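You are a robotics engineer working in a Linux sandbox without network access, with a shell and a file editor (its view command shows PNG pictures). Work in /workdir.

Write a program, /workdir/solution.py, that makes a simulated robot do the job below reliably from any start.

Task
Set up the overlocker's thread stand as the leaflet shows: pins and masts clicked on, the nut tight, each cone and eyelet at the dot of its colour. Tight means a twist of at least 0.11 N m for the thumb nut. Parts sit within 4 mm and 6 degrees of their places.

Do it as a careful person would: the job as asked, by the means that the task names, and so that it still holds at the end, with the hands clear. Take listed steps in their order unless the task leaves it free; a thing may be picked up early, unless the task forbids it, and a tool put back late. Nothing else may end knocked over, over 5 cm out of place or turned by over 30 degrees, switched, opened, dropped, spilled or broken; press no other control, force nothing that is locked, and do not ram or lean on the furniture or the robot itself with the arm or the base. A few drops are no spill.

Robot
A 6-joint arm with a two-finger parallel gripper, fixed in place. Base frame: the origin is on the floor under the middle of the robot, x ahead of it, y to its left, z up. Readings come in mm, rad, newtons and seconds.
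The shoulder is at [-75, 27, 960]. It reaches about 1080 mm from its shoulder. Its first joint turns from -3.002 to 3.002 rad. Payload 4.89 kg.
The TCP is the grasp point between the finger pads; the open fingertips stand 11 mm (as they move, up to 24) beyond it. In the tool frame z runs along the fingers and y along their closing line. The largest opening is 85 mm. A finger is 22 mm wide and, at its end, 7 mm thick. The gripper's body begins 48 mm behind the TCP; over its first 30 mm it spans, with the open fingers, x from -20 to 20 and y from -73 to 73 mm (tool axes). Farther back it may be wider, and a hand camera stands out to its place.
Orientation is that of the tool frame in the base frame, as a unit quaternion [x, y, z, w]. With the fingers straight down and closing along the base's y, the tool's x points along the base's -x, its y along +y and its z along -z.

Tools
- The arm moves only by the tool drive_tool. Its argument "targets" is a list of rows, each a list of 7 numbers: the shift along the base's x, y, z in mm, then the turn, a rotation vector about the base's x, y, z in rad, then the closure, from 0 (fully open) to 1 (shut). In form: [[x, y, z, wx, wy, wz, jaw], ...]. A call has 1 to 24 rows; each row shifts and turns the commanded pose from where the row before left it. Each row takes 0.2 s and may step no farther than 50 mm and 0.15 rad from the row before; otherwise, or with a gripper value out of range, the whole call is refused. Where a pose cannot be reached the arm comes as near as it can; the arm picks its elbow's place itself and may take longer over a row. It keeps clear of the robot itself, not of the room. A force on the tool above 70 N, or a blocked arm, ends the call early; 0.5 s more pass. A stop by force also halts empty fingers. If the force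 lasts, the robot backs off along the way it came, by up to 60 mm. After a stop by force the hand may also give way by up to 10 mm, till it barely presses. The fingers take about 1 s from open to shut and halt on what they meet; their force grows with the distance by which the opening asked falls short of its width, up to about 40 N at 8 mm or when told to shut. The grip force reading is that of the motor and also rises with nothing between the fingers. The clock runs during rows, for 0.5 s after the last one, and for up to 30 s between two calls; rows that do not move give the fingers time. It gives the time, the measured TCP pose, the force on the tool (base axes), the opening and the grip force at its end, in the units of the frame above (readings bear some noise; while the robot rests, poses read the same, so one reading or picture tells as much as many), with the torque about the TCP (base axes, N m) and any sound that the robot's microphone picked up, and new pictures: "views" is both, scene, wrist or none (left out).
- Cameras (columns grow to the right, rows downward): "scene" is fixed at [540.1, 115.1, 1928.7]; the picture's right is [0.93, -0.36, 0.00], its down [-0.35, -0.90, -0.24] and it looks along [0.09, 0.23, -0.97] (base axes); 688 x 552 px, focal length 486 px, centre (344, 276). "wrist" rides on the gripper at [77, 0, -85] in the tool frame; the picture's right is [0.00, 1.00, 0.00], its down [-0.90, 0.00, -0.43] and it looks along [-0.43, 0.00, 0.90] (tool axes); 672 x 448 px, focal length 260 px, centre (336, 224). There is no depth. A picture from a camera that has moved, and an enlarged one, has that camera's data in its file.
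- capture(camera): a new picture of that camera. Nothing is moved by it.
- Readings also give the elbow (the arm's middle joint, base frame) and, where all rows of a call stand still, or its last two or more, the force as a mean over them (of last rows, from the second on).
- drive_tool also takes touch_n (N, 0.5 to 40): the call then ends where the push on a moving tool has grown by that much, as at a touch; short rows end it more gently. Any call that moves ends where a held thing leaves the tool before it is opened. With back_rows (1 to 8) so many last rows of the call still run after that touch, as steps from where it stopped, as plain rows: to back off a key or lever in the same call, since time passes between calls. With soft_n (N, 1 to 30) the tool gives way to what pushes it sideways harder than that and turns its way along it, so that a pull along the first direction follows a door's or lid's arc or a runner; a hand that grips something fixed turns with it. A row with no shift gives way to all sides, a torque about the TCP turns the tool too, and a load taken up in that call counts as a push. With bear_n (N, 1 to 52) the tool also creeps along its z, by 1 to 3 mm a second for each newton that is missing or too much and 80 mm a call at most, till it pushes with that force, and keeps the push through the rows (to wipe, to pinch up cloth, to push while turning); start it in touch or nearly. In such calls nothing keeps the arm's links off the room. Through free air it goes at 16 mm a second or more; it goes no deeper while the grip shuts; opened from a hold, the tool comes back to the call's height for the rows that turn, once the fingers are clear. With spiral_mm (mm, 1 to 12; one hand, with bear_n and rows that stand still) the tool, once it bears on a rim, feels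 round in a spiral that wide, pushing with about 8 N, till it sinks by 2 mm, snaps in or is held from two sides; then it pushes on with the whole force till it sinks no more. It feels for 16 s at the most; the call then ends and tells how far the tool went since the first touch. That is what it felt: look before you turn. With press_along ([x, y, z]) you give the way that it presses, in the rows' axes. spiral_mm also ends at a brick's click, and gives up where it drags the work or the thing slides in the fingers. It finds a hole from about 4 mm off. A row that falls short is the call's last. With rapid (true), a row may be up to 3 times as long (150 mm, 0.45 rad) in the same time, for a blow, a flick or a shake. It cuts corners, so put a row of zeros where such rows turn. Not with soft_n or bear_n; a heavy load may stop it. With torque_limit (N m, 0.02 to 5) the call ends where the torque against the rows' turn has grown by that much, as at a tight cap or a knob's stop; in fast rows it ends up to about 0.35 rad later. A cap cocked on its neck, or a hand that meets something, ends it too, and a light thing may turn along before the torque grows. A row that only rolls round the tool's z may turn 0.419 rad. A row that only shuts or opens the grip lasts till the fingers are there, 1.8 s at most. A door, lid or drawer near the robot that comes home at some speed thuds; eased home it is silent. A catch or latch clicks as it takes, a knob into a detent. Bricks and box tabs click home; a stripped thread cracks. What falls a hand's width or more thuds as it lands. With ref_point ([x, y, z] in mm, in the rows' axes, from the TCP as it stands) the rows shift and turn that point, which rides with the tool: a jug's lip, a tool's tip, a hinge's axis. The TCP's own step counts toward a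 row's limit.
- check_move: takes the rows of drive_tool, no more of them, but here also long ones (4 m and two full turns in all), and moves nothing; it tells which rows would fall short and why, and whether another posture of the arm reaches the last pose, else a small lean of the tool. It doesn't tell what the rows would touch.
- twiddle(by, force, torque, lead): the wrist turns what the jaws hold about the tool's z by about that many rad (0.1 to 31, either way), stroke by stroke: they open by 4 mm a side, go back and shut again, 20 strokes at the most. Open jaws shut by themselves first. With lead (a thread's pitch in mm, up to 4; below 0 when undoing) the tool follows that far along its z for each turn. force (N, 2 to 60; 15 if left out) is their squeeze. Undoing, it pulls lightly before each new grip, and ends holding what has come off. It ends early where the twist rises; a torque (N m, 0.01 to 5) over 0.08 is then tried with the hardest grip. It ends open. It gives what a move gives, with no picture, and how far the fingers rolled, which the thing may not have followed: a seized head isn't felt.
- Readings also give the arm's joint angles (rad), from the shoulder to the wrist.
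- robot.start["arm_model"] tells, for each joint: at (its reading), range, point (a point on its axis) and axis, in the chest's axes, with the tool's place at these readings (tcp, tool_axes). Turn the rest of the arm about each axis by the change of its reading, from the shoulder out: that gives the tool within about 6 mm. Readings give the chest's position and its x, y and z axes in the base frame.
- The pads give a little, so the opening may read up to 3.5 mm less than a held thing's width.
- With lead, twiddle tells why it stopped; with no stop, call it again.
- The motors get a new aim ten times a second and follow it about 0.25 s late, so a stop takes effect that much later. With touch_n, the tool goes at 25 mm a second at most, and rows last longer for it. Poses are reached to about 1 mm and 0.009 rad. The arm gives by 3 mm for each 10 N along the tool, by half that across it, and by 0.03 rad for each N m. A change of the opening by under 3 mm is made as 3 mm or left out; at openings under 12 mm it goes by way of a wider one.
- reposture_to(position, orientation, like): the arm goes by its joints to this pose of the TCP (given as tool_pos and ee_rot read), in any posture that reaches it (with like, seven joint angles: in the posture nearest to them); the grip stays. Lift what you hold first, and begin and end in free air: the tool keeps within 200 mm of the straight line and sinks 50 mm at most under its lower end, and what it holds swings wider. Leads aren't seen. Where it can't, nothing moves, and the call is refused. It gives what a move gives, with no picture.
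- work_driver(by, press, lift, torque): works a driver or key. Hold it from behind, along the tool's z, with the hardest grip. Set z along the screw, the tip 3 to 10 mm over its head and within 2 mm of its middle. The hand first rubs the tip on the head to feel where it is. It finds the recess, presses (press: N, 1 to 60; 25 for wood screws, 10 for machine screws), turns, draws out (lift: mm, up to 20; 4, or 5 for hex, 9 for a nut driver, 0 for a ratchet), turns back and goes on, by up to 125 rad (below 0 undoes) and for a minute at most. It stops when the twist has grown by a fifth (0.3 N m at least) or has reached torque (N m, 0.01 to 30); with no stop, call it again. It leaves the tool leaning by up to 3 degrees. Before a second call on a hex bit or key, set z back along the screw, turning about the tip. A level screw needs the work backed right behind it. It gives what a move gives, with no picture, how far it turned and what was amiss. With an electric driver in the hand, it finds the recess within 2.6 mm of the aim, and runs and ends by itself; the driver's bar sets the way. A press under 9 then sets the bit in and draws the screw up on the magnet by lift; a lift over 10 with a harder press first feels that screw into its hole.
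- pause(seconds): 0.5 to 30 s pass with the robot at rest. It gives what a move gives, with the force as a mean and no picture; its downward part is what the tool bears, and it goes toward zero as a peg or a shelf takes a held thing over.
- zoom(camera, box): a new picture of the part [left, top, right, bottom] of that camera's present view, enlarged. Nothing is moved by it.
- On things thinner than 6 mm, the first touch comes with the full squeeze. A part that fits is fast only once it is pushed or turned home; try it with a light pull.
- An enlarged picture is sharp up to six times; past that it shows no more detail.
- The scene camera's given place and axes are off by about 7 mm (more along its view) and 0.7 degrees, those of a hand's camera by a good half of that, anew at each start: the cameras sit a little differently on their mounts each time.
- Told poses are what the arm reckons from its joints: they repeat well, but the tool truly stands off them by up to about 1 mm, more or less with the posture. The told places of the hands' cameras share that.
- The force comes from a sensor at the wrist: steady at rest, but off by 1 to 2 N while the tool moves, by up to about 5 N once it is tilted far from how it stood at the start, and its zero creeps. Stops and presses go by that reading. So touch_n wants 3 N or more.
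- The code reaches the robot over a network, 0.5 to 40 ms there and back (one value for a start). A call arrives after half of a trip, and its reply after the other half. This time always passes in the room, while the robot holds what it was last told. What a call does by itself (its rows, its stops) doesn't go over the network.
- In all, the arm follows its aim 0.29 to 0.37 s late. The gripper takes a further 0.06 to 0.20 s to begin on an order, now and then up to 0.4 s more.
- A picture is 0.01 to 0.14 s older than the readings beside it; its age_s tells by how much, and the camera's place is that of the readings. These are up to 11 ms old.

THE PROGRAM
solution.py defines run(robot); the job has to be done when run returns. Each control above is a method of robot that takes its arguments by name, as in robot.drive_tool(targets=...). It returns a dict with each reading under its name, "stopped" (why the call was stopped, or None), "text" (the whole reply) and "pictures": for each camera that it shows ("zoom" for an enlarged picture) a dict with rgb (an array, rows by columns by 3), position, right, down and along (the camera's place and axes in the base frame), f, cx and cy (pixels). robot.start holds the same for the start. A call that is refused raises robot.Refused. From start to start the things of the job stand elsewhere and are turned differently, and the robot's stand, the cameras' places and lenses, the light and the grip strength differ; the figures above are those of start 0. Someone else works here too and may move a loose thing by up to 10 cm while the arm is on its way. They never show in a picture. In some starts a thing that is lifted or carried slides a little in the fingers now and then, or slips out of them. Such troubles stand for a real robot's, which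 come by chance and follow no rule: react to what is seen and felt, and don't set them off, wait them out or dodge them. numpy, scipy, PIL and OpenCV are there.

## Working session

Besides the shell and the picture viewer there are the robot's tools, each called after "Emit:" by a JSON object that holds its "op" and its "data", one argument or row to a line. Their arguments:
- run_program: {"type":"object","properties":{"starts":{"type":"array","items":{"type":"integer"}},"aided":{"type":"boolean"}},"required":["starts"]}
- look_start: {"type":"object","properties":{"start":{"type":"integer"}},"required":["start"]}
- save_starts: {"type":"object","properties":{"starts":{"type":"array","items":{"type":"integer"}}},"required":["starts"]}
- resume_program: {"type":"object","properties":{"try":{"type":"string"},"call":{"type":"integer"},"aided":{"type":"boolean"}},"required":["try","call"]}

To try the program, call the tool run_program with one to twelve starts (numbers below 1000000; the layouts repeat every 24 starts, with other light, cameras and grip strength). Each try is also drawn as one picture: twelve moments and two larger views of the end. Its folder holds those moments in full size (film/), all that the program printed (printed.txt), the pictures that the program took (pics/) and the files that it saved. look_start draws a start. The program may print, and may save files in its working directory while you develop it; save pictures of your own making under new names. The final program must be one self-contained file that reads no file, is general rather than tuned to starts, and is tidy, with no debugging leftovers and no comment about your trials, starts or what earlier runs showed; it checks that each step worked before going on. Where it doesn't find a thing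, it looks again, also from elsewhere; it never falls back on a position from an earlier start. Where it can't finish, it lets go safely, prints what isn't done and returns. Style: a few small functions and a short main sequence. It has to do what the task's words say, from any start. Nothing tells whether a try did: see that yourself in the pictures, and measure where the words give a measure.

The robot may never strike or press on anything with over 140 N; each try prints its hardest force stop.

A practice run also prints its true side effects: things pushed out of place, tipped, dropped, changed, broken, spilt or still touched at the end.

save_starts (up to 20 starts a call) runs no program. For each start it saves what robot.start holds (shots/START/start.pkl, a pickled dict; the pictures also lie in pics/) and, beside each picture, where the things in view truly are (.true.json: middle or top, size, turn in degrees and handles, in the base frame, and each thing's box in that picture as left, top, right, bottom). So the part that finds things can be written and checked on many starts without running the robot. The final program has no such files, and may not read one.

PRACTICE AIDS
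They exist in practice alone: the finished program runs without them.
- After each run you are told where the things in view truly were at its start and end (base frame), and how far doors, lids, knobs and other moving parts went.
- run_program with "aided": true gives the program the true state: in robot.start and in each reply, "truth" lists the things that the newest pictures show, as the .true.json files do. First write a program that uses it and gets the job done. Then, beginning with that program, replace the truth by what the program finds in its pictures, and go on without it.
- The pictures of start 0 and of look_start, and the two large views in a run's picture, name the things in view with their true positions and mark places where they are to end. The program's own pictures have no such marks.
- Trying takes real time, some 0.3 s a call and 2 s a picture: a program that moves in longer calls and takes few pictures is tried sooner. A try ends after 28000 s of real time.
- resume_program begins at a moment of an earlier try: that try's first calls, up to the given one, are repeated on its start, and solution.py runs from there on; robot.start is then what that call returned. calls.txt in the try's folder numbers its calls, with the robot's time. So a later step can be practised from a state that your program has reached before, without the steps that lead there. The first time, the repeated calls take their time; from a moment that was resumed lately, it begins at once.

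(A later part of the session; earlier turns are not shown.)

Emit:
{"op": "run_program", "data": {
  "starts": [60,63,65,37,38,40,42,43]
}}

```text
start 60: the program ran to its end; ended at 1414 s after 606 calls; force stops 0; side effects: none; picture: runs/035_start60/film.png
truly, at the start (base frame, mm): thread stand base middle [590.0, 412.0, 756.0], turned -45.0 degrees; cone holder middle [760.0, 231.0, 756.0], turned 56.0 degrees; thread cone middle [341.0, 689.0, 795.0], turned -100.0 degrees; cone holder middle [803.0, -50.0, 756.0], turned -41.0 degrees; thread cone middle [361.0, 535.0, 795.0], turned -17.0 degrees; cone holder middle [682.0, 533.0, 756.0], turned -178.0 degrees; thread cone middle [587.0, 648.0, 795.0], turned -38.0 degrees; cone holder middle [775.0, 130.0, 756.0], turned 50.0 degrees; thread cone middle [189.0, 667.0, 795.0], turned -82.0 degrees; thread guide bar middle [563.0, 231.0, 746.0], turned -59.0 degrees; long mast middle [908.0, 248.0, 752.0], turned 100.0 degrees; mast extension middle [718.0, 104.0, 796.0], turned -39.0 degrees; spool pin middle [105.0, 562.0, 747.0], turned -66.0 degrees; spool pin middle [257.0, 560.0, 773.0], turned -73.0 degrees; spool pin middle [226.0, 474.0, 748.0], turned 163.0 degrees; spool pin middle [329.0, 410.0, 748.0], turned -156.0 degrees
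truly, at the end (base frame, mm): thread stand base middle [590.0, 412.0, 756.0], turned -45.0 degrees; cone holder middle [554.0, 430.0, 780.0], turned 40.0 degrees; thread cone middle [501.0, 487.0, 807.0], turned -146.0 degrees; cone holder middle [664.0, 320.0, 780.0], turned -10.0 degrees; thread cone middle [554.0, 430.0, 807.0], turned -47.0 degrees; cone holder middle [609.0, 375.0, 780.0], turned 152.0 degrees; thread cone middle [610.0, 375.0, 807.0], turned -68.0 degrees; cone holder middle [499.0, 486.0, 780.0], turned 65.0 degrees; thread cone middle [666.0, 320.0, 807.0], turned -128.0 degrees; thread guide bar middle [622.0, 443.0, 950.0], turned -45.0 degrees; long mast middle [627.0, 448.0, 815.0], turned -45.0 degrees; mast extension middle [627.0, 448.0, 911.0], turned 45.0 degrees; thumb nut middle [627.0, 448.0, 964.0], turned -73.0 degrees
w 0.0 up 1 seat True lean 20->20 q [ 1.16  0.55  1.86  2.76  1.52 -0.14] -> [ 0.26  0.54  1.84  2.72  1.48 -0.24]
   confirm blue cone 0.94 [0.26 0.35] 
   grip 48.0 slip [-0.01  0.2  -0.13] [ 0.02 -0.17  0.04] force [-0.1, 0.5, 1.8]
   route 21 nodes of 1981 least 20 lows [ 42  52  61  38  47  56  64  40  48  56 127]
   hold 0.94 slide -0.5 221
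   base 0.94 [ 0.26 -0.13  0.47]
   touch [ 0.61  0.48 -0.2 ] [-0.4, -0.6, 1.4] [0.03, 0.01, 0.01]
   base 0.98 [ 0.17  0.73 -0.3 ]
   confirm blue cone 0.92 [2.12 0.35] 
@call 544 clock 1282.3 real 2363 cpu 400
   examine red cone 0.95 [587.73 647.85 795.42] moved [ 0.  -1.5  0. ] 
   plan red cone cost 15 w 48 askew 0.0 up 1 seat True lean 20->20 q [ 0.72  0.84  1.31  2.5   1.55 -0.06] -> [0.42 0.52 1.88 2.74 1.63 0.15]
   confirm red cone 0.90 [0.61 0.7 ] 
   grip 47.5 slip [-0.24  0.31 -0.03] [0.03 0.07 0.02] force [-0.4, -0.2, 0.7]
   route 15 nodes of 968 least 23 lows [ 49  49  70  89 104 116 123 127]
   hold 0.93 slide -0.2 220
   base 0.92 [-0.67 -0.59  0.15]
   touch [0.49 0.11 0.07] [-0.9, -0.6, 1.6] [0.04, -0.04, 0.0]
   base 0.98 [ 0.8   0.07 -0.23]
   confirm red cone 0.85 [ 1.02 -0.08] 
@call 565 clock 1328.0 real 2428 cpu 413
   examine green cone 0.96 [361.83 534.91 795.42] moved [0. 0. 0.] 
   plan green cone cost 15 w 48 askew 0.0 up 1 seat True lean 20->20 q [0.85 0.45 2.05 2.85 1.59 0.06] -> [0.55 0.51 1.9  2.74 1.67 0.28]
   confirm green cone 0.93 [0.47 0.95] 
   grip 48.4 slip [-0.09 -0.58 -0.43] [ 0.1  -0.03 -0.09] force [-0.1, -0.2, 1.1]
   route 9 nodes of 403 least 19 lows [ 43  65  86 107 127]
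   hold 0.91 slide -0.6 224
   base 0.96 [-0.69 -0.29  0.12]
   touch [ 0.78 -0.49 -0.3 ] [-1.5, -0.6, 2.1] [0.02, -0.13, 0.0]
   base 0.98 [ 0.66  0.06 -0.15]
   confirm green cone 0.86 [ 0.39 -0.78] 
@call 585 clock 1368.8 real 2488 cpu 425
   examine yellow cone 0.92 [341.77 690.76 795.42] moved [ 1.5 -3.   0. ] 
   plan yellow cone cost 15 w 48 askew 0.0 up 1 seat True lean 20->20 q [ 1.    0.67  1.65  2.66  1.55 -0.05] -> [0.68 0.51 1.88 2.71 1.71 0.41]
   confirm yellow cone 0.87 [0.36 0.62] 
   grip 47.2 slip [0.25 0.   0.27] [-0.04 -0.1  -0.07] force [-0.5, -0.8, 0.9]
   route 12 nodes of 766 least 25 lows [43 63 49 65 79 90]
   hold 0.87 slide -0.1 220
   base 0.95 [-0.34 -0.1   0.  ]
   touch [ 0.01  0.27 -0.1 ] [-1.0, 0.0, 1.4] [-0.01, -0.08, -0.03]
   base 0.98 [0.05 0.13 0.01]
   confirm yellow cone 0.83 [1.96 0.43] 
The thread stand is set up.
end calls 606 real 2552 cpu 436 mem 504

start 63: the program ran to its end; ended at 1646 s after 722 calls; force stops 0; side effects: none; picture: runs/035_start63/film.png
truly, at the start (base frame, mm): thread stand base middle [710.0, 600.0, 756.0], turned 53.0 degrees; cone holder middle [802.0, 438.0, 756.0], turned -8.0 degrees; thread cone middle [340.0, 833.0, 795.0], turned -52.0 degrees; cone holder middle [765.0, 83.0, 756.0], turned 46.0 degrees; thread cone middle [469.0, 597.0, 795.0], turned -158.0 degrees; cone holder middle [793.0, 313.0, 756.0], turned 122.0 degrees; thread cone middle [595.0, 712.0, 795.0], turned -149.0 degrees; cone holder middle [823.0, -42.0, 756.0], turned 171.0 degrees; thread cone middle [422.0, 764.0, 795.0], turned -124.0 degrees; thread guide bar middle [652.0, 253.0, 746.0], turned -19.0 degrees; long mast middle [986.0, 216.0, 752.0], turned -121.0 degrees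; mast extension middle [871.0, 120.0, 796.0], turned -33.0 degrees; spool pin middle [197.0, 669.0, 748.0], turned 120.0 degrees; spool pin middle [331.0, 687.0, 748.0], turned -84.0 degrees; spool pin middle [417.0, 437.0, 748.0], turned 110.0 degrees; spool pin middle [506.0, 373.0, 749.0], turned -100.0 degrees
truly, at the end (base frame, mm): thread stand base middle [694.0, 585.0, 756.0], turned 55.0 degrees; cone holder middle [638.0, 482.0, 780.0], turned 3.0 degrees; thread cone middle [340.0, 833.0, 795.0], turned -52.0 degrees; cone holder middle [682.0, 547.0, 780.0], turned 72.0 degrees; thread cone middle [469.0, 597.0, 795.0], turned -158.0 degrees; cone holder middle [772.0, 674.0, 780.0], turned 146.0 degrees; thread cone middle [595.0, 712.0, 795.0], turned -149.0 degrees; cone holder middle [728.0, 610.0, 780.0], turned -134.0 degrees; thread cone middle [327.0, 662.0, 795.0], turned -126.0 degrees; thread guide bar middle [658.0, 610.0, 950.0], turned 55.0 degrees; long mast middle [652.0, 614.0, 815.0], turned -35.0 degrees; mast extension middle [652.0, 614.0, 911.0], turned 55.0 degrees; spool pin middle [682.0, 546.0, 785.0], turned 13.0 degrees; thumb nut middle [652.0, 614.0, 964.0], turned -100.0 degrees
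ue cone 0.94 [0.17 0.27] 
   grip 47.9 slip [-0.19 -0.43 -0.15] [-0.31  0.08  0.  ] force [0.5, 0.9, 1.0]
   route 3 nodes of 3 least 25 lows [44 38]
   down [ 0.73  0.51 -0.2 ]
@call 651 clock 1485.0 real 2509 cpu 402
   examine blue cone 0.97 [285.92 684.7  795.43] moved [0. 0. 0.] 
   plan blue cone cost 214 w 48 askew 0.0 up 1 seat False lean 0->0 q [1.07 0.7  1.42 2.12 1.57 0.02] -> [ 1.    0.69  1.44  2.13  1.57 -0.05]
   confirm blue cone 0.95 [0.27 0.49] 
   grip 47.9 slip [-0.23 -0.2  -0.35] [0.04 0.16 0.  ] force [0.9, 1.0, 1.6]
   route 3 nodes of 3 least 25 lows [44 39]
   down [-0.25  0.65  0.1 ]
@call 665 clock 1516.2 real 2551 cpu 413
   examine blue cone 0.97 [326.52 663.78 795.43] moved [0. 0. 0.] 
   plan blue cone cost 215 w 48 askew 0.0 up 1 seat False lean 0->0 q [ 1.    0.69  1.44  2.13  1.57 -0.05] -> [1.07 0.7  1.42 2.13 1.57 0.02]
   confirm blue cone 0.94 [0.07 0.13] 
   grip 47.9 slip [-0.31  0.31  0.15] [-0.06  0.1   0.  ] force [0.0, 0.7, 3.7]
   route 3 nodes of 3 least 25 lows [42 38]
   down [0.04 0.6  0.1 ]
@call 679 clock 1547.7 real 2590 cpu 425
   examine blue cone 0.98 [285.22 684.58 795.43] moved [0. 0. 0.] 
   plan blue cone cost 214 w 48 askew 0.0 up 1 seat False lean 0->0 q [1.07 0.7  1.42 2.13 1.57 0.02] -> [ 1.    0.69  1.44  2.13  1.57 -0.05]
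   confirm blue cone 0.93 [0.12 0.7 ] 
   grip 47.9 slip [-0.06 -0.35  0.25] [-0.1  -0.06  0.  ] force [0.2, 0.3, 0.8]
   route 3 nodes of 3 least 25 lows [42 39]
   down [-0.43 -0.01 -0.1 ]
@call 693 clock 1578.9 real 2627 cpu 437
   examine blue cone 0.97 [326.71 664.41 795.43] moved [0.  1.5 0. ] 
   plan blue cone cost 215 w 48 askew 0.0 up 1 seat False lean 0->0 q [ 1.    0.69  1.44  2.13  1.57 -0.05] -> [1.07 0.7  1.42 2.13 1.57 0.02]
   confirm blue cone 0.94 [0.15 0.05] 
   grip 47.9 slip [-0.32 -0.09 -0.45] [-0.23  0.4   0.  ] force [0.7, 0.7, 1.0]
   route 3 nodes of 3 least 25 lows [42 39]
   down [ 0.22  0.8  -0.1 ]
@call 707 clock 1610.4 real 2663 cpu 448
   examine blue cone 0.98 [285.38 685.28 795.43] moved [0. 0. 0.] 
   plan blue cone cost 214 w 48 askew 0.0 up 1 seat False lean 0->0 q [1.07 0.7  1.42 2.12 1.57 0.02] -> [ 1.    0.69  1.44  2.13  1.57 -0.05]
   confirm blue cone 0.94 [0.12 0.39] 
   grip 47.9 slip [-0.39  0.06  0.35] [-0.  0.  0.] force [1.1, 0.3, 1.0]
   route 3 nodes of 3 least 25 lows [49 38]
   down [0.47 0.32 0.  ]
Not done: yellow cone not on, green cone not on, red cone not on, blue cone not on.
end calls 722 real 2704 cpu 459 mem 520

start 65: the program ran to its end; ended at 1276 s after 561 calls; force stops 0; side effects: none; picture: runs/035_start65/film.png
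truly, at the start (base frame, mm): thread stand base middle [707.0, 515.0, 756.0], turned -43.0 degrees; cone holder middle [762.0, 278.0, 756.0], turned 129.0 degrees; thread cone middle [466.0, 937.0, 795.0], turned 129.0 degrees; cone holder middle [845.0, -23.0, 756.0], turned 171.0 degrees; thread cone middle [482.0, 612.0, 795.0], turned -49.0 degrees; cone holder middle [743.0, 144.0, 756.0], turned -54.0 degrees; thread cone middle [483.0, 772.0, 795.0], turned 152.0 degrees; cone holder middle [1007.0, 194.0, 756.0], turned -127.0 degrees; thread cone middle [370.0, 715.0, 795.0], turned -103.0 degrees; thread guide bar middle [597.0, 264.0, 746.0], turned 127.0 degrees; long mast middle [841.0, 249.0, 752.0], turned -136.0 degrees; mast extension middle [767.0, 85.0, 796.0], turned -40.0 degrees; spool pin middle [152.0, 748.0, 748.0], turned -176.0 degrees; spool pin middle [292.0, 635.0, 748.0], turned -136.0 degrees; spool pin middle [273.0, 535.0, 748.0], turned -128.0 degrees; spool pin middle [332.0, 483.0, 749.0], turned -167.0 degrees
truly, at the end (base frame, mm): thread stand base middle [654.0, 491.0, 756.0], turned -42.0 degrees; thread cone middle [558.0, 561.0, 807.0], turned 72.0 degrees; cone holder middle [732.0, 403.0, 780.0], turned -155.0 degrees; thread cone middle [617.0, 509.0, 807.0], turned -76.0 degrees; cone holder middle [616.0, 508.0, 780.0], turned -127.0 degrees; thread cone middle [673.0, 456.0, 807.0], turned 110.0 degrees; thread cone middle [731.0, 404.0, 807.0], turned -131.0 degrees; thread guide bar middle [683.0, 523.0, 950.0], turned -42.0 degrees; long mast middle [688.0, 529.0, 815.0], turned -42.0 degrees; mast extension middle [688.0, 529.0, 911.0], turned 48.0 degrees; thumb nut middle [688.0, 529.0, 964.0],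 turned -23.0 degrees
seat True lean 20->20 q [ 0.99  0.73  1.52  2.6   1.55 -0.06] -> [ 0.35  0.72  1.51  2.57  1.49 -0.21]
   confirm blue cone 0.93 [ 1.   -0.04] 
   grip 47.5 slip [ 0.33 -0.33 -0.01] [-0.04 -0.1  -0.07] force [-1.3, 1.6, -0.7]
   route 18 nodes of 1231 least 19 lows [43 54 33 43 53 63 41 50 91]
   hold 0.95 slide -0.4 212
   base 0.94 [1.42 0.45 0.31]
   touch [ 0.15  0.04 -0.24] [-1.6, 1.8, 1.2] [-0.21, -0.21, -0.12]
   base 0.99 [ 0.24  0.17 -0.12]
   confirm blue cone 0.91 [-0.51  1.13] 
@call 496 clock 1133.8 real 2228 cpu 297
   examine red cone 0.85 [481.93 773.89 795.41] moved [ 0. -3.  0.] 
   plan red cone cost 15 w 48 askew 0.0 up 1 seat True lean 20->20 q [ 0.9   0.94  1.11  2.4   1.52 -0.13] -> [0.48 0.69 1.55 2.59 1.63 0.16]
   confirm red cone 0.89 [0.21 0.46] 
   grip 48.5 slip [-0.05 -0.24  0.39] [ 0.19 -0.23 -0.17] force [-0.3, 1.6, -0.5]
   route 17 nodes of 998 least 21 lows [ 41  41  58  42  56  36  47  56 127]
   hold 0.95 slide -0.0 214
   base 0.93 [-0.48 -0.05  0.11]
   touch [-0.36 -0.1  -0.02] [-0.2, 1.3, 1.2] [-0.12, -0.04, -0.04]
   base 0.98 [ 0.33 -0.12 -0.18]
   confirm red cone 0.82 [-2.03  0.53] 
@call 518 clock 1179.6 real 2282 cpu 308
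   examine green cone 0.96 [480.57 613.65 795.41] moved [0. 0. 0.] 
   plan green cone cost 15 w 48 askew 0.0 up 1 seat True lean 20->20 q [0.79 0.67 1.64 2.66 1.57 0.  ] -> [0.6  0.68 1.58 2.6  1.67 0.27]
   confirm green cone 0.92 [0.1  1.28] 
   grip 48.5 slip [ 0.1   0.65 -0.01] [-0.03  0.17  0.13] force [-1.0, 2.6, -0.8]
   route 8 nodes of 263 least 19 lows [ 43  69  93 116]
   hold 0.91 slide -0.1 213
   base 0.96 [-0.42 -0.26  0.08]
   touch [ 0.47  0.34 -0.05] [-1.0, 1.8, -0.4] [-0.2, -0.17, -0.13]
   base 0.98 [ 0.29  0.37 -0.13]
   confirm green cone 0.84 [0.57 1.12] 
@call 539 clock 1223.3 real 2333 cpu 320
   examine yellow cone 0.94 [466.2  938.63 795.41] moved [-3.  0.  0.] 
   plan yellow cone cost 29 w 48 askew 0.0 up 1 seat True lean 30->30 q [ 0.99  1.34  0.39  2.23  1.41 -0.28] -> [0.73 0.68 1.68 2.85 1.78 0.37]
   confirm yellow cone 0.85 [-0.19  1.41] 
   grip 48.8 slip [-0.17 -0.1  -0.03] [0.02 0.01 0.19] force [-0.1, 1.2, 0.0]
   route 17 nodes of 1093 least 9 lows [ 43  61  45  60  41  51  58  63 128]
   hold 0.92 slide 0.3 219
   base 0.95 [-0.04  0.03  0.02]
   touch [ 0.42 -0.02 -0.05] [0.0, 2.4, 0.4] [-0.22, -0.09, -0.19]
   base 0.98 [-0.05 -0.36 -0.01]
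   confirm yellow cone 0.82 [-0.01  1.1 ] 
The thread stand is set up.
end calls 561 real 2393 cpu 327 mem 510

start 37: the program ran to its end; ended at 1521 s after 701 calls; force stops 0; side effects: none; picture: runs/035_start37/film.png
truly, at the start (base frame, mm): thread stand base middle [593.0, 546.0, 756.0], turned -128.0 degrees; cone holder middle [1063.0, 131.0, 756.0], turned 85.0 degrees; thread cone middle [427.0, 823.0, 795.0], turned -154.0 degrees; cone holder middle [753.0, 376.0, 756.0], turned 53.0 degrees; thread cone middle [439.0, 674.0, 795.0], turned -17.0 degrees; cone holder middle [985.0, 39.0, 756.0], turned -160.0 degrees; thread cone middle [550.0, 754.0, 795.0], turned -135.0 degrees; cone holder middle [855.0, -13.0, 756.0], turned -93.0 degrees; thread cone middle [315.0, 752.0, 795.0], turned -41.0 degrees; thread guide bar middle [508.0, 309.0, 746.0], turned -44.0 degrees; long mast middle [939.0, 256.0, 752.0], turned 97.0 degrees; mast extension middle [805.0, 191.0, 796.0], turned -16.0 degrees; spool pin middle [200.0, 637.0, 748.0], turned -177.0 degrees; spool pin middle [368.0, 591.0, 748.0], turned -113.0 degrees; spool pin middle [288.0, 516.0, 748.0], turned 160.0 degrees; spool pin middle [369.0, 451.0, 748.0], turned -168.0 degrees
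truly, at the end (base frame, mm): thread stand base middle [593.0, 546.0, 756.0], turned -128.0 degrees; thread cone middle [657.0, 645.0, 807.0], turned 123.0 degrees; thread cone middle [607.0, 584.0, 807.0], turned -70.0 degrees; thread cone middle [558.0, 524.0, 807.0], turned 172.0 degrees; thread cone middle [511.0, 462.0, 807.0], turned -110.0 degrees; thread guide bar middle [627.0, 519.0, 950.0], turned -129.0 degrees; long mast middle [633.0, 514.0, 815.0], turned 52.0 degrees; mast extension middle [633.0, 514.0, 911.0], turned 52.0 degrees; thumb nut middle [633.0, 514.0, 964.0], turned -86.0 degrees
.39] moved [3. 0. 0.] 
   plan yellow cone cost 11 w 48 askew 0.0 up 1 seat True lean 20->20 q [ 1.    0.99  1.02  2.35  1.55 -0.05] -> [0.76 1.05 0.81 2.   1.89 1.15]
   confirm yellow cone 0.87 [0.11 0.75] 
   grip 48.0 slip [-0.12  0.08  0.7 ] [-0.24  0.07 -0.22] force [1.3, -0.5, 0.0]
   route 11 nodes of 602 least 21 lows [ 43  54 133 150 169 127]
   hold 0.89 slide -0.3 220
   base 0.93 [ 0.19 -1.73 -0.33]
   touch [ 0.51  0.16 -0.56] [1.3, -0.7, 0.9] [0.06, 0.18, 0.01]
   base 0.98 [ 0.79 -0.29  0.37]
   confirm yellow cone 0.77 [-0.17  0.57] 
@call 638 clock 1387.0 real 2486 cpu 358
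   examine green cone 0.96 [438.47 674.58 795.39] moved [1.5 0.  0. ] 
   plan green cone cost 16 w 48 askew 0.0 up 1 seat True lean 20->20 q [0.9  0.73 1.53 2.61 1.61 0.11] -> [0.73 0.81 1.3  2.34 1.84 0.84]
   confirm green cone 0.91 [ 1.21 -0.23] 
   grip 48.0 slip [-0.15 -0.53  0.4 ] [0.03 0.07 0.02] force [0.8, -0.4, 0.3]
   route 7 nodes of 140 least 25 lows [ 50  71  97 127]
   hold 0.90 slide -0.5 221
   base 0.93 [-1.16  0.39 -0.37]
   touch [ 0.44 -0.22 -0.39] [1.1, -1.0, 1.4] [0.12, 0.16, 0.04]
   base 0.98 [ 0.83 -0.06  0.37]
   confirm green cone 0.86 [-0.52 -0.4 ] 
@call 660 clock 1431.9 real 2551 cpu 369
   examine red cone 0.94 [548.52 754.66 795.39] moved [0. 0. 0.] 
   plan red cone cost 16 w 48 askew 0.0 up 1 seat True lean 20->20 q [0.85 0.99 1.01 2.35 1.59 0.06] -> [0.71 0.66 1.59 2.48 1.83 0.82]
   confirm red cone 0.90 [ 0.57 -1.14] 
   grip 48.0 slip [-0.04 -0.38  0.9 ] [-0.06 -0.11  0.25] force [1.0, -0.8, 0.2]
   route 9 nodes of 318 least 25 lows [ 49  39  59  78 127]
   hold 0.92 slide -0.6 219
   base 0.95 [-0.7   0.78 -0.16]
   touch [ 0.79  0.37 -0.73] [0.8, -0.6, 1.0] [0.01, 0.14, 0.01]
   base 0.97 [ 0.25 -0.62  0.16]
   confirm red cone 0.88 [-0.03  0.89] 
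@call 680 clock 1474.6 real 2606 cpu 379
   examine blue cone 0.96 [314.15 753.23 795.39] moved [1.5 0.  0. ] 
   plan blue cone cost 16 w 48 askew 0.0 up 1 seat True lean 20->20 q [1.08 0.76 1.46 2.57 1.58 0.03] -> [0.69 0.52 1.84 2.6  1.83 0.8 ]
   confirm blue cone 0.94 [ 0.86 -0.39] 
   grip 47.3 slip [-0.41  0.16  0.2 ] [-0.25 -0.22 -0.  ] force [0.3, -0.7, -0.2]
   route 12 nodes of 638 least 22 lows [43 59 43 59 74 88]
   hold 0.86 slide -0.6 220
   base 0.95 [0.1  0.63 0.  ]
   touch [ 0.39 -0.14 -0.65] [1.2, -0.9, 1.3] [0.08, 0.21, 0.04]
   base 0.98 [-0.3  -0.34  0.02]
   confirm blue cone 0.88 [1.08 0.27] 
The thread stand is set up.
end calls 701 real 2659 cpu 389 mem 488

start 38: the program ran to its end; ended at 1401 s after 634 calls; force stops 0; side effects: none; picture: runs/035_start38/film.png
truly, at the start (base frame, mm): thread stand base middle [735.0, 383.0, 756.0], turned -33.0 degrees; cone holder middle [716.0, 137.0, 756.0], turned -120.0 degrees; thread cone middle [403.0, 654.0, 795.0], turned -32.0 degrees; cone holder middle [855.0, 102.0, 756.0], turned 78.0 degrees; thread cone middle [462.0, 369.0, 795.0], turned -77.0 degrees; cone holder middle [927.0, 185.0, 756.0], turned 17.0 degrees; thread cone middle [561.0, 583.0, 795.0], turned -48.0 degrees; cone holder middle [990.0, -84.0, 756.0], turned -107.0 degrees; thread cone middle [299.0, 595.0, 795.0], turned 160.0 degrees; thread guide bar middle [669.0, 51.0, 746.0], turned -40.0 degrees; long mast middle [1015.0, 177.0, 752.0], turned 45.0 degrees; mast extension middle [992.0, 32.0, 796.0], turned -40.0 degrees; spool pin middle [254.0, 528.0, 748.0], turned -169.0 degrees; spool pin middle [296.0, 435.0, 748.0], turned 135.0 degrees; spool pin middle [430.0,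 524.0, 749.0], turned -40.0 degrees; spool pin middle [514.0, 242.0, 749.0], turned -60.0 degrees
truly, at the end (base frame, mm): thread stand base middle [735.0, 383.0, 756.0], turned -34.0 degrees; thread cone middle [632.0, 438.0, 807.0], turned -68.0 degrees; cone holder middle [761.0, 350.0, 780.0], turned 89.0 degrees; thread cone middle [695.0, 393.0, 807.0], turned -79.0 degrees; cone holder middle [696.0, 393.0, 780.0], turned 29.0 degrees; thread cone middle [761.0, 351.0, 807.0], turned -64.0 degrees; cone holder middle [631.0, 437.0, 780.0], turned -80.0 degrees; thread cone middle [827.0, 308.0, 807.0], turned 142.0 degrees; thread guide bar middle [759.0, 420.0, 950.0], turned -33.0 degrees; long mast middle [763.0, 426.0, 815.0], turned -123.0 degrees; mast extension middle [763.0, 426.0, 911.0], turned 57.0 degrees; thumb nut middle [763.0, 426.0, 964.0], turned 167.0 degrees
3 slip [-0.41  0.28 -0.64] [ 0.08 -0.03  0.01] force [0.6, -2.7, -0.9]
Setback: the red cone slipped out of the fingers.
   last: clock: 1254.5 | tool_pos: [559.8, 580.3, 865.3] | ee_rot: [-0.377, 0.91, 0.067, 0.162] | ft_force: [0.2, -1.8, -1.6] | ft_torque: [0.28, 0.03, 0.02] | gripper_width: 42.9 | gripper_force: 22.8 | joint angles: [0.672, 0.665, 0.0, 1.552, 2.567, 1.532, -0.106] | elbow: [260.9, 169.0, 1294.1] | joints allow a turn about 
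   found red cone 0.79 [559.89 580.32 795.84] 0 
@call 572 clock 1263.0 real 2328 cpu 338
   examine red cone 0.94 [561.39 580.32 795.84] moved [1.5 0.  0. ] 
   plan red cone cost 15 w 48 askew 0.0 up 1 seat True lean 20->20 q [ 0.67  0.71  1.57  2.62  1.53 -0.11] -> [ 0.27  0.72  1.5   2.57  1.5  -0.19]
   confirm red cone 0.88 [0.74 0.8 ] 
   grip 48.3 slip [ 0.26  0.27 -0.54] [ 0.24 -0.09 -0.08] force [-0.1, -2.6, -0.4]
   route 14 nodes of 813 least 18 lows [44 52 34 48 62 44 89]
   hold 0.96 slide -0.3 211
   base 0.92 [-0.73 -0.03  0.35]
   touch [ 0.01 -0.27 -0.06] [1.7, -1.7, 0.4] [0.3, 0.14, 0.07]
   base 0.98 [ 1.26  0.33 -0.38]
   confirm red cone 0.87 [-0.47 -0.02] 
@call 593 clock 1311.2 real 2388 cpu 349
   examine green cone 0.96 [462.88 367.61 795.84] moved [0.  1.5 0. ] 
   plan green cone cost 15 w 48 askew 0.0 up 1 seat True lean 20->20 q [ 0.49  0.34  2.24  2.93  1.56 -0.04] -> [ 0.36  0.65  1.63  2.63  1.53 -0.1 ]
   confirm green cone 0.87 [0.3  0.72] 
   grip 47.2 slip [0.05 0.08 0.46] [ 0.05 -0.   -0.23] force [-0.5, -1.0, 0.1]
   route 8 nodes of 275 least 25 lows [ 43  64  88 114]
   hold 0.94 slide -0.8 211
   base 0.96 [-0.41  0.36  0.26]
   touch [ 0.02 -0.17 -0.72] [0.3, -2.3, 0.1] [0.34, 0.02, 0.07]
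   base 0.98 [ 0.53  0.05 -0.29]
   confirm green cone 0.84 [-0.29 -1.06] 
@call 613 clock 1352.0 real 2441 cpu 359
   examine yellow cone 0.90 [342.39 723.22 795.84] moved [1.5 1.5 0. ] 
   plan yellow cone cost 15 w 48 askew 0.0 up 1 seat True lean 20->20 q [ 1.02  0.72  1.53  2.61  1.56 -0.03] -> [ 0.46  0.6   1.72  2.67  1.57 -0.  ]
   confirm yellow cone 0.86 [-0.87  1.75] 
   grip 48.0 slip [-0.32 -0.26  0.36] [ 0.09 -0.18  0.19] force [-0.3, -1.0, 1.8]
   route 16 nodes of 1110 least 22 lows [42 56 38 50 62 41 51 91]
   hold 0.93 slide -0.0 212
   base 0.94 [-0.07  0.6   0.06]
   touch [ 0.31  0.15 -0.13] [0.3, -1.7, 0.1] [0.21, 0.07, 0.05]
   base 0.98 [ 0.53 -0.03  0.01]
   confirm yellow cone 0.84 [ 0.94 -0.15] 
The thread stand is set up.
end calls 634 real 2511 cpu 371 mem 491

start 40: the program ran to its end; ended at 1609 s after 695 calls; force stops 0; side effects: none; picture: runs/035_start40/film.png
truly, at the start (base frame, mm): thread stand base middle [692.0, 460.0, 756.0], turned -45.0 degrees; cone holder middle [698.0, 86.0, 756.0], turned -44.0 degrees; thread cone middle [521.0, 843.0, 795.0], turned 61.0 degrees; cone holder middle [863.0, 259.0, 756.0], turned -121.0 degrees; thread cone middle [476.0, 630.0, 795.0], turned -5.0 degrees; cone holder middle [996.0, 115.0, 756.0], turned 62.0 degrees; thread cone middle [589.0, 742.0, 795.0], turned 173.0 degrees; cone holder middle [919.0, 176.0, 756.0], turned 102.0 degrees; thread cone middle [272.0, 678.0, 795.0], turned -46.0 degrees; thread guide bar middle [684.0, 238.0, 746.0], turned 142.0 degrees; long mast middle [1023.0, 223.0, 752.0], turned -29.0 degrees; mast extension middle [783.0, 91.0, 796.0], turned -30.0 degrees; spool pin middle [225.0, 610.0, 748.0], turned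 -147.0 degrees; spool pin middle [449.0, 510.0, 748.0], turned -148.0 degrees; spool pin middle [355.0, 485.0, 748.0], turned -150.0 degrees; spool pin middle [466.0, 337.0, 748.0], turned -39.0 degrees
truly, at the end (base frame, mm): thread stand base middle [692.0, 460.0, 756.0], turned -45.0 degrees; cone holder middle [710.0, 423.0, 780.0], turned -45.0 degrees; thread cone middle [599.0, 532.0, 807.0], turned 17.0 degrees; cone holder middle [655.0, 478.0, 780.0], turned -136.0 degrees; thread cone middle [655.0, 478.0, 807.0], turned -35.0 degrees; cone holder middle [599.0, 533.0, 780.0], turned 30.0 degrees; thread cone middle [712.0, 424.0, 807.0], turned -112.0 degrees; cone holder middle [765.0, 368.0, 780.0], turned 118.0 degrees; thread cone middle [766.0, 368.0, 807.0], turned -75.0 degrees; thread guide bar middle [723.0, 491.0, 950.0], turned -45.0 degrees; long mast middle [728.0, 496.0, 815.0], turned -135.0 degrees; mast extension middle [728.0, 496.0, 911.0], turned 45.0 degrees; thumb nut middle [728.0, 496.0, 964.0], turned -106.0 degrees
on seat thumb nut []
      on seat cone holder []
      on seat cone holder []
      on seat cone holder []
   examine red cone 0.91 [599.36 306.96 766.99] moved [0. 0. 0.] 
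   plan red cone cost 284 w 48 askew 0.0 up 1 seat False lean 47->50 q [-0.07  0.68  2.15  2.98  0.77  1.78] -> [ 0.29  0.65  2.3   3.82  1.52 -0.04]
   confirm red cone 0.91 [ 0.06 -0.31] 
   grip 48.0 slip [-0.01  0.22  0.68] [ 0.06 -0.21 -0.27] force [-0.3, -1.0, 0.1]
   route 10 nodes of 154 least 23 lows [26 32 44 47 46]
   down [0.63 0.18 0.11]
@call 631 clock 1483.6 real 2612 cpu 421
   examine red cone 0.96 [579.76 306.4  795.4 ] moved [0. 0. 0.] 
   plan red cone cost 15 w 48 askew 0.0 up 1 seat True lean 20->20 q [ 0.3   0.43  2.08  2.86  1.55 -0.04] -> [0.42 0.71 1.51 2.57 1.62 0.15]
   confirm red cone 0.89 [1.22 0.27] 
   grip 48.0 slip [-1.03  0.29 -0.21] [ 0.23 -0.09  0.05] force [0.0, -0.7, 0.9]
   route 6 nodes of 116 least 25 lows [ 43  74 109]
   hold 0.82 slide 0.1 218
   base 0.92 [-0.33 -0.06  0.01]
   touch [0.84 0.4  0.42] [0.0, -0.6, 1.3] [0.1, -0.02, 0.02]
   base 0.98 [ 0.32  0.23 -0.2 ]
   confirm red cone 0.83 [0.37 0.45] 
@call 653 clock 1523.4 real 2660 cpu 430
   examine green cone 0.97 [477.07 630.55 795.4 ] moved [-1.5  0.   0. ] 
   plan green cone cost 15 w 48 askew 0.0 up 1 seat True lean 20->20 q [0.81 0.69 1.6  2.64 1.58 0.02] -> [0.53 0.7  1.55 2.58 1.66 0.25]
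   confirm green cone 0.92 [0.53 0.7 ] 
   grip 47.6 slip [-0.23  0.14 -0.01] [ 0.02 -0.2   0.03] force [-0.1, -0.7, 0.7]
   route 10 nodes of 517 least 25 lows [43 63 51 69 87]
   hold 0.90 slide -0.1 214
   base 0.96 [-0.73 -0.43  0.09]
   touch [ 0.6  -0.14 -0.21] [0.3, -0.6, 1.2] [0.02, 0.03, 0.03]
   base 0.98 [ 0.44  0.24 -0.1 ]
   confirm green cone 0.85 [-0.02 -0.15] 
@call 674 clock 1565.8 real 2711 cpu 441
   examine yellow cone 0.87 [523.31 845.95 795.4 ] moved [-1.5  1.5  0. ] 
   plan yellow cone cost 15 w 48 askew 0.0 up 1 seat True lean 20->20 q [ 0.92  1.18  0.63  2.16  1.53 -0.12] -> [0.64 0.69 1.55 2.57 1.7  0.36]
   confirm yellow cone 0.91 [-0.72 -0.59] 
   grip 48.4 slip [-0.23 -0.02 -0.51] [-0.29  0.19 -0.36] force [0.2, -0.9, 0.9]
   route 15 nodes of 940 least 25 lows [ 42  62  48  63  44  54  61 127]
   hold 0.90 slide -1.0 218
   base 0.95 [ 0.16 -0.42  0.07]
   touch [ 0.28 -0.24 -0.96] [0.0, -0.5, 1.4] [0.08, 0.04, 0.04]
   base 0.98 [-0.16  0.06 -0.03]
   confirm yellow cone 0.78 [-2.17 -0.93] 
The thread stand is set up.
end calls 695 real 2757 cpu 448 mem 508

start 42: the program ran to its end; ended at 1626 s after 709 calls; force stops 0; side effects: none; picture: runs/035_start42/film.png
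truly, at the start (base frame, mm): thread stand base middle [668.0, 536.0, 756.0], turned 131.0 degrees; cone holder middle [480.0, 458.0, 756.0], turned 83.0 degrees; thread cone middle [393.0, 858.0, 795.0], turned 66.0 degrees; cone holder middle [852.0, 55.0, 756.0], turned -72.0 degrees; thread cone middle [473.0, 677.0, 795.0], turned -42.0 degrees; cone holder middle [817.0, 348.0, 756.0], turned 82.0 degrees; thread cone middle [671.0, 767.0, 795.0], turned 18.0 degrees; cone holder middle [879.0, 434.0, 756.0], turned 144.0 degrees; thread cone middle [377.0, 719.0, 795.0], turned -22.0 degrees; thread guide bar middle [687.0, 213.0, 746.0], turned 123.0 degrees; long mast middle [883.0, 306.0, 752.0], turned -134.0 degrees; mast extension middle [879.0, 183.0, 796.0], turned -58.0 degrees; spool pin middle [228.0, 743.0, 748.0], turned -102.0 degrees; spool pin middle [303.0, 630.0, 748.0], turned 102.0 degrees; spool pin middle [359.0, 541.0, 748.0], turned -97.0 degrees; spool pin middle [394.0, 609.0, 749.0], turned -152.0 degrees
truly, at the end (base frame, mm): thread stand base middle [668.0, 536.0, 756.0], turned 131.0 degrees; cone holder middle [755.0, 457.0, 780.0], turned 44.0 degrees; thread cone middle [754.0, 456.0, 807.0], turned 92.0 degrees; thread cone middle [702.0, 515.0, 807.0], turned 149.0 degrees; cone holder middle [703.0, 516.0, 780.0], turned 68.0 degrees; thread cone middle [652.0, 573.0, 807.0], turned -136.0 degrees; thread cone middle [601.0, 635.0, 807.0], turned 65.0 degrees; thread guide bar middle [635.0, 507.0, 950.0], turned 131.0 degrees; long mast middle [630.0, 503.0, 815.0], turned -49.0 degrees; mast extension middle [630.0, 503.0, 911.0], turned -49.0 degrees; thumb nut middle [630.0, 503.0, 964.0], turned -115.0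 degrees
examine red cone 0.96 [671.65 765.84 795.61] moved [ 0.  -1.5  0. ] 
   plan red cone cost 246 w 48 askew 0.0 up 1 seat False lean 20->20 q [ 0.76  1.26  0.47  2.08  1.56 -0.02] -> [ 0.99  0.62  1.74  2.71  1.55 -0.05]
   confirm red cone 0.90 [1.03 0.29] 
   grip 48.0 slip [-0.18 -0.11  0.38] [ 0.02 -0.2   0.03] force [0.6, 1.3, -0.3]
   route 13 nodes of 121 least 25 lows [49 51 51 50 47 44 39]
   down [ 0.08  0.31 -0.2 ]
@call 642 clock 1436.8 real 2588 cpu 379
   examine red cone 0.95 [327.46 665.11 795.61] moved [0.  1.5 0. ] 
   plan red cone cost 66 w 45 askew 0.0 up 1 seat True lean 15->15 q [ 1.    0.6   1.66  2.53  1.56 -0.05] -> [0.65 1.12 0.52 1.42 1.71 2.58]
   confirm red cone 0.90 [0.51 0.26] 
   grip 44.9 slip [-0.12 -0.22 -0.43] [-0.06 -0.16 -0.12] force [0.4, 1.5, -0.3]
   route 29 nodes of 2202 least 19 lows [ 44  45  47  51  55  60  33  39  44  49  55  93 100 107 107]
   hold 0.87 slide -0.8 204
   base 0.96 [ 1.    0.46 -0.03]
   touch [-0.19 -0.52 -0.58] [0.9, -0.8, 0.2] [0.09, 0.08, -0.01]
   base 0.97 [-0.63 -0.18  0.12]
   confirm red cone 0.93 [-1.  -1.3] 
@call 665 clock 1504.0 real 2675 cpu 402
   base in []
   examine green cone 0.96 [472.19 676.24 795.61] moved [0. 0. 0.] 
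   plan green cone cost 45 w 45 askew 0.0 up 1 seat True lean 15->15 q [0.86 0.75 1.39 2.4  1.59 0.07] -> [0.54 1.14 0.48 1.38 1.68 2.73]
   confirm green cone 0.92 [0.69 0.55] 
   grip 44.9 slip [ 0.25 -0.03 -0.13] [ 0.16  0.03 -0.29] force [0.1, 1.2, -0.6]
   route 26 nodes of 1721 least 15 lows [ 50  51  53  57  61  35  41  46  52  59  99 107 107]
   hold 0.90 slide 0.1 205
   base 0.96 [ 0.44  0.58 -0.22]
   touch [-0.14 -0.35 -0.02] [-0.1, -0.8, 0.2] [0.09, -0.06, -0.01]
   base 0.98 [-0.25 -0.34  0.1 ]
   confirm green cone 0.93 [-2.15 -0.87] 
@call 687 clock 1565.9 real 2746 cpu 421
   examine yellow cone 0.84 [394.14 858.33 795.61] moved [0. 0. 0.] 
   plan yellow cone cost 33 w 53 askew 0.0 up 1 seat True lean 20->20 q [0.96 1.19 0.59 1.84 1.23 1.76] -> [0.35 1.15 0.55 1.43 1.35 0.66]
   confirm yellow cone 0.93 [-0.01  1.26] 
   grip 52.8 slip [-0.28 -0.18  0.46] [-0.01 -0.17 -0.03] force [0.5, -0.6, -0.2]
   route 26 nodes of 1257 least 19 lows [48 52 56 60 33 39 45 51 57 32 40 43 75]
   hold 0.87 slide 0.2 183
   base 0.72 [0.27 0.22 0.18]
   touch [ 0.28 -0.17  0.09] [0.3, -1.1, 0.4] [0.13, 0.04, -0.03]
   base 0.98 [ 0.08  0.38 -0.19]
   confirm yellow cone 0.92 [-0.66  0.33] 
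The thread stand is set up.
end calls 709 real 2818 cpu 435 mem 489

start 43: the program ran to its end; ended at 2133 s after 658 calls; force stops 0; side effects: stand pin3 on the floor; picture: runs/035_start43/film.png
truly, at the start (base frame, mm): thread stand base middle [543.0, -267.0, 756.0], turned 43.0 degrees; cone holder middle [552.0, -601.0, 756.0], turned -179.0 degrees; thread cone middle [1003.0, -236.0, 795.0], turned 101.0 degrees; cone holder middle [472.0, -648.0, 756.0], turned 100.0 degrees; thread cone middle [740.0, -76.0, 795.0], turned -134.0 degrees; cone holder middle [790.0, -424.0, 756.0], turned 46.0 degrees; thread cone middle [873.0, -323.0, 795.0], turned -149.0 degrees; cone holder middle [594.0, -470.0, 756.0], turned 149.0 degrees; thread cone middle [862.0, -136.0, 795.0], turned 44.0 degrees; thread guide bar middle [262.0, -507.0, 746.0], turned 34.0 degrees; long mast middle [367.0, -714.0, 752.0], turned -3.0 degrees; mast extension middle [358.0, -596.0, 796.0], turned -141.0 degrees; spool pin middle [843.0, -2.0, 748.0], turned 32.0 degrees; spool pin middle [759.0, 26.0, 773.0], turned -101.0 degrees; spool pin middle [677.0, -51.0, 748.0], turned -158.0 degrees; spool pin middle [542.0, -41.0, 745.0], turned 158.0 degrees
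truly, at the end (base frame, mm): thread stand base middle [543.0, -267.0, 756.0], turned 43.0 degrees; cone holder middle [552.0, -601.0, 756.0], turned -179.0 degrees; thread cone middle [1003.0, -236.0, 795.0], turned 101.0 degrees; cone holder middle [472.0, -648.0, 756.0], turned 100.0 degrees; thread cone middle [740.0, -76.0, 795.0], turned -134.0 degrees; cone holder middle [790.0, -424.0, 756.0], turned 46.0 degrees; thread cone middle [873.0, -323.0, 795.0], turned -149.0 degrees; cone holder middle [594.0, -470.0, 756.0], turned 149.0 degrees; thread cone middle [862.0, -136.0, 795.0], turned 44.0 degrees; thread guide bar middle [262.0, -507.0, 746.0], turned 34.0 degrees; long mast middle [367.0, -714.0, 752.0], turned -3.0 degrees; mast extension middle [358.0, -596.0, 796.0], turned -141.0 degrees; spool pin middle [581.0, -250.0, 785.0], turned 179.0 degrees; spool pin middle [638.0, -198.0, 785.0], turned -118.0 degrees; spool pin middle [523.0, -303.0, 785.0], turned 13.0 degrees; spool pin middle [326.0, 206.0, 9.0], turned 12.0 degrees
   fit spool pin 0.54 [ 451.01 -798.01  756.34]
      sighting white [ 500.94 -744.2   764.91] 0.28
      fit spool pin 0.54 [ 473.74 -779.23  754.09]
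      sighting white [ 420.94 -824.2   796.91] 0.28
      fit spool pin 0.56 [ 412.98 -833.34  759.3 ]
   sought spool pin 0.56 [ 437.2  -811.53  754.14] slant 99 
   settled [ 437.2  -811.53  749.53] slant 98 astray False seat False 
      on seat spool pin []
      on seat spool pin []
      on seat spool pin []
   follow spool pin 0.56 bare 0.42
   examine spool pin 0.41 [ 437.2  -811.53  749.53] moved [0. 0. 0.] 
   look round [ 437.2  -811.53  749.53] call 641
      sighting white [ 412.2  -846.53  748.91] 0.37
      fit spool pin 0.58 [ 402.05 -846.6   753.78]
      sighting white [ 457.2  -801.53  748.91] 0.34
      fit spool pin 0.54 [ 447.87 -804.21  753.63]
      sighting white [ 497.2  -746.53  764.91] 0.27
      fit spool pin 0.54 [ 511.08 -743.21  753.37]
      sighting white [ 422.2  -821.53  788.91] 0.25
      fit spool pin 0.56 [ 401.39 -846.03  756.8 ]
   sought spool pin 0.58 [ 425.93 -823.94  751.48] slant 94 
   settled [ 425.93 -823.94  749.53] slant 98 astray False seat False 
      on seat spool pin [0.53]
      on seat spool pin [0.68]
      on seat spool pin [0.71]
   follow spool pin 0.55 bare 0.36
   examine spool pin 0.42 [ 425.93 -823.94  749.53] moved [0. 0. 0.] 
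   look round [ 425.93 -823.94  749.53] call 654
      sighting white [ 410.93 -843.94  748.91] 0.36
      fit spool pin 0.56 [ 413.03 -834.41  758.38]
      sighting white [ 455.93 -803.94  748.91] 0.35
      fit spool pin 0.54 [ 445.87 -804.13  753.26]
      sighting white [ 420.93 -823.94  796.91] 0.29
      fit spool pin 0.55 [ 402.36 -846.38  758.33]
      sighting white [ 475.93 -768.94  772.91] 0.28
      fit spool pin 0.54 [ 472.81 -780.94  754.06]
   sought spool pin 0.56 [ 437.18 -812.66  752.65] slant 100 
   settled [ 437.18 -812.66  749.53] slant 98 astray False seat False 
      on seat spool pin []
      on seat spool pin []
      on seat spool pin []
   follow spool pin 0.53 bare 0.39
   examine spool pin 0.40 [ 437.18 -812.66  749.53] moved [0. 0. 0.] 
Setback: the spool pin cannot be made out.
   last: taken
Not done: spool pin not on, cone holder not on, cone holder not on, cone holder not on, cone holder not on, long mast not on, mast extension not on, guide bar not on, thumb nut not on, yellow cone not on, green cone not on, red cone not on, blue cone not on.
end calls 658 real 3251 cpu 930 mem 517
```

```bash
cd /workdir; grep -nE "slide \[|Setback|^   base 0" runs/035_start65/printed.txt | head -12; echo; sed -n 1,110p runs/035_start43/printed.txt | cut -c1-200
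```

```text
23:   base 0.90 [-1.22  0.06  0.28]
27:   base 0.05 [-7.39  1.47 -0.03]
28:Setback: the base is not where it was.
46:   base 0.98 [ 0.58 -0.16 -0.09]
50:   base 0.98 [-0.27  0.12  0.18]
66:   base 0.97 [ 0.51 -0.15 -0.3 ]
70:   base 0.98 [ 0.05  0.01 -0.02]
86:   base 0.97 [-0.14 -0.29  0.02]
90:   base 0.98 [-0.02  0.11 -0.03]
107:   base 0.98 [-0.34 -0.1   0.  ]
111:   base 0.98 [0.16 0.06 0.05]
120:   base 0.96 [0.32 0.35 0.05]

@call 0 clock 0.0 real 0 cpu 1
   base in [0.73 0.69 0.67]
   camera [ 0.98  1.44 -5.84] [ 0.02 -0.33 -0.14] base [ 542.86 -266.63  740.91] [0.25 0.19 0.17 0.13 0.1  0.09 0.06 0.04]
   base in [0.8]
   look round [ 675.26 -313.72  740.  ] call 33
   found blue cone 0.90 [ 862.32 -137.97  795.66] 0 
   found red cone 0.83 [ 870.88 -323.78  795.66] 0 
   found green cone 0.80 [741.07 -77.92 795.66] 0 
   found yellow cone 0.77 [1000.83 -239.47  795.66] 0 
   found guide bar 0.73 [ 258.76 -497.13  746.91] 0 
   found cone holder 0.90 [ 592.12 -469.61  756.76] 0 
   found cone holder 0.90 [ 470.75 -644.19  756.76] 0 
   found cone holder 0.90 [ 549.18 -598.32  756.76] 0 
   found cone holder 0.89 [ 785.92 -423.7   756.76] 0 
   found mast extension 0.83 [ 356.76 -591.93  796.91] 0 
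   found long mast 0.80 [ 367.22 -711.53  752.98] 96 
   found thumb nut 0.90 [ 221.1  -432.53  748.71] 0 
   found spool pin 0.83 [677.43 -52.22 749.53] 98 
   found spool pin 0.81 [843.44  -4.11 749.53] 98 
   found spool pin 0.81 [759.67  23.8  773.91] 0 
   found spool pin 0.68 [542.56 -42.33 749.53] 98 
@call 33 clock 70.9 real 403 cpu 67
   examine spool pin 0.85 [758.17  26.8  773.91] moved [-1.5  3.   0. ] 
   plan spool pin cost 0 w 8 askew 0.0 up 1 seat True lean 0->0 q [-0.15  0.72  1.53  2.25  1.57  0.11] -> [-0.55  0.55  1.82  2.36  1.57  0.02]
   confirm spool pin 0.85 [-0.3  -0.33] 
   grip 8.0 slip [-0.18  0.4  -0.55] [ 0.24  0.08 -0.06] force [0.4, -0.4, -0.3]
   route 12 nodes of 452 least 16 lows [31 31 32 34 35 35]
   hold 0.83 slide -0.9 33
   base 0.98 [-0.71  0.27  0.03]
   touch [ 0.13 -0.11  4.56] [0.8, -0.2, -1.7] [-0.04, 0.04, 0.03]
      bear [637.3, -197.2, 800.0] [-3.6, 3.3, 21.7] [-0.06, 0.19, 0.0] None
   pressed [ 0.13 -0.31 -1.54] [3.0, -0.3, 2.1] snap
   base 0.98 [-0.06  0.34 -0.13]
   confirm spool pin 0.82 [0.19 0.84] 
@call 53 clock 138.4 real 521 cpu 84
   examine spool pin 0.86 [843.44  -1.11 749.53] moved [0. 0. 0.] 
   plan spool pin cost 284 w 8 askew 0.0 up 1 seat False lean 49->50 q [ 0.08  1.07  1.14  2.17  2.42 -1.52] -> [-0.2   0.85  1.97  3.69  1.42 -0.13]
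   confirm spool pin 0.90 [-0.61 -0.43] 
   grip 7.6 slip [-0.23 -0.06 -0.08] [-0.21  0.18  0.  ] force [0.5, -1.0, 0.8]
   route 12 nodes of 141 least 19 lows [29 18 22 15 30 33]
   down [ 0.5  -0.6  -0.22]
@call 68 clock 184.4 real 603 cpu 98
   examine spool pin 0.89 [789.71  33.8  773.91] moved [0.  1.5 0. ] 
   plan spool pin cost 0 w 8 askew 0.0 up 1 seat True lean 0->0 q [-0.14  0.78  1.41  2.2   1.57  0.12] -> [-0.68  0.49  1.92  2.41  1.57 -0.11]
   confirm spool pin 0.89 [0.06 0.06] 
   grip 8.0 slip [ 0.23 -0.01 -0.55] [ 0.1  -0.13 -0.06] force [-0.2, -0.1, 0.2]
   route 14 nodes of 654 least 16 lows [30 31 33 34 35 36 36]
   hold 0.88 slide -0.2 35
   base 0.95 [ 0.54 -0.47  0.11]
   touch [-0.29 -0.39  7.2 ] [-0.2, 0.0, -0.4] [-0.04, 0.04, 0.02]
      bear [580.4, -250.3, 800.1] [-5.7, 0.5, 22.8] [0.07, 0.11, 0.01] None
   pressed [ 0.01 -0.29 -1.  ] [-1.9, -2.4, 3.2] snap
   base 0.98 [ 0.37 -0.09 -0.1 ]
   confirm spool pin 0.83 [0.36 0.65] 
@call 88 clock 226.6 real 682 cpu 110
   examine spool pin 0.87 [677.43 -49.22 749.53] moved [-1.5  0.   0. ] 
   plan spool pin cost 289 w 8 askew 0.0 up 1 seat False lean 44->55 q [-0.14  0.78  2.14  3.59  1.95  0.43] -> [ 0.1   1.25  0.6   1.15  2.3  -0.67]
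   confirm spool pin 0.76 [-1.18  0.78] 
   grip 7.6 slip [-0.37 -0.49 -0.54] [ 0.12 -0.26 -0.36] force [1.7, -2.8, 2.0]
   route 16 nodes of 262 least 8 lows [53 30 23 29 18 21 38 37]
   down [-0.13 -0.4  -0.56]
@call 103 clock 268.9 real 749 cpu 121
   examine spool pin 0.88 [789.17  32.71 773.91] moved [0. 0. 0.] 
   plan spool pin cost 0 w 8 askew 0.0 up 1 seat True lean 0->0 q [-0.14  0.78  1.42  2.2   1.57  0.12] -> [-0.82  0.45  1.99  2.44  1.57  0.01]
   confirm spool pin 0.88 [-0.05 -0.4 ] 
   grip 8.0 slip [ 0.05  0.02 -0.55] [-0.31  0.27 -0.06] force [-0.1, 0.5, 0.3]
   route 18 nodes of 912 least 16 lows [30 31 33 34 36 36 37 36 36]
   hold 0.88 slide -0.1 34
   base 0.84 [ 0.51 -0.06  0.14]
   touch [-0.52 -0.31  7.86] [-0.5, -0.8, -0.2] [-0.05, 0.08, 0.01]
      bear [522.9, -303.2, 800.1] [-5.6, 1.4, 23.0] [0.01, 0.2, 0.02] None
   pressed [-0.62 -0.51 -0.74] [-1.9, -2.0, 3.3] snap
   base 0.97 [ 0.18  0.31 -0.06]
   confirm spool pin 0.83 [-0.19  0.19] 
@call 123 clock 313.1 real 835 cpu 133
   examine spool pin 0.89 [541.06 -39.33 749.53] moved [-1.5  3.   0. ] 
   plan spool pin cost 310 w 8 askew 0.0 up 1 seat False lean 44->55 q [-0.33  0.8   2.57  4.13  1.63  0.06] -> [ 0.1   1.25  0.6   1.15  2.3  -0.67]
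   confirm spool pin 0.65 [ 0.29 -0.18] 
   grip 6.8 slip [ 0.18  0.09 -0.04] [-0.09 -0.32 -0.46] force [1.8, -3.4, 1.8]
   route 22 nodes of 912 least 14 lows [28 38 25 25 37 29 34 18 46 19 32]
   ! 133 drive_tool stopped in row 3: the held thing left the tool; the commanded pose is now the measured one thud
Setback: the arm stopped short (stopped in row 3: the held thing left the tool; the commanded pose is now the measured one).
   last: clock: 338.1 | tool_pos: [593.4, -46.6, 822.5] | ee_rot: [0.133, 0.949, -0.112, 0.263] | ft_force: [0.8, -2.2, 1.4] | ft_torque: [0.3, 0.23, 0.12] | gripper_width: 0.0 | gripper_force: 20.9 |
   ! 134 drive_tool None thud
   look round [ 543.69 -266.34  756.91] call 145
      sighting white [ 328.69 -256.34  756.91] 0.13
      fit spool pin 0.37 [ 326.81 -262.35  753.21]
      sighting white [ 383.69 -321.34  756.91] 0.12
      fit spool pin 0.46 [ 375.14 -318.22  755.46]
      sighting white [ 293.69 -286.34  756.91] 0.12
      fit spool pin 0.39 [ 263.55 -317.13  754.07]
      sighting white [ 423.69 -316.34  788.91] 0.11
      fit spool pin 0.47 [ 375.92 -317.25  755.57]
      on seat spool pin [0.67 0.49 0.5  0.8  0.56]
      on seat spool pin [0.73 0.52 0.63 0.83 0.59]
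      on seat spool pin [0.84 0.66 0.68 0.72 0.69]
@call 152 clock 396.9 real 1019 cpu 174
   look round [602.61 -52.8  801.78] call 175
      sighting white [ 457.61 -182.8   844.91] 0.15
      fit spool pin 0.38 [ 438.92 -206.66  835.64]
      sighting white [ 407.61 -212.8   812.91] 0.12
      fit spool pin 0.44 [ 397.65 -287.18  767.3 ]
      on seat spool pin [0.68 0.71 0.74 0.65 0.73]
      on seat spool pin [0.75 0.75 0.65 0.7 ]
      on seat spool pin [0.8  0.75 0.73]
   look round [ 543.69 -266.34  756.91] call 185
      sighting white [ 328.69 -256.34  756.91] 0.13
      fit spool pin 0.39 [ 312.7  -258.88  754.28]
      sighting white [ 383.69 -321.34  756.91] 0.13
      fit spool pin 0.45 [ 373.87 -319.42  754.47]
```

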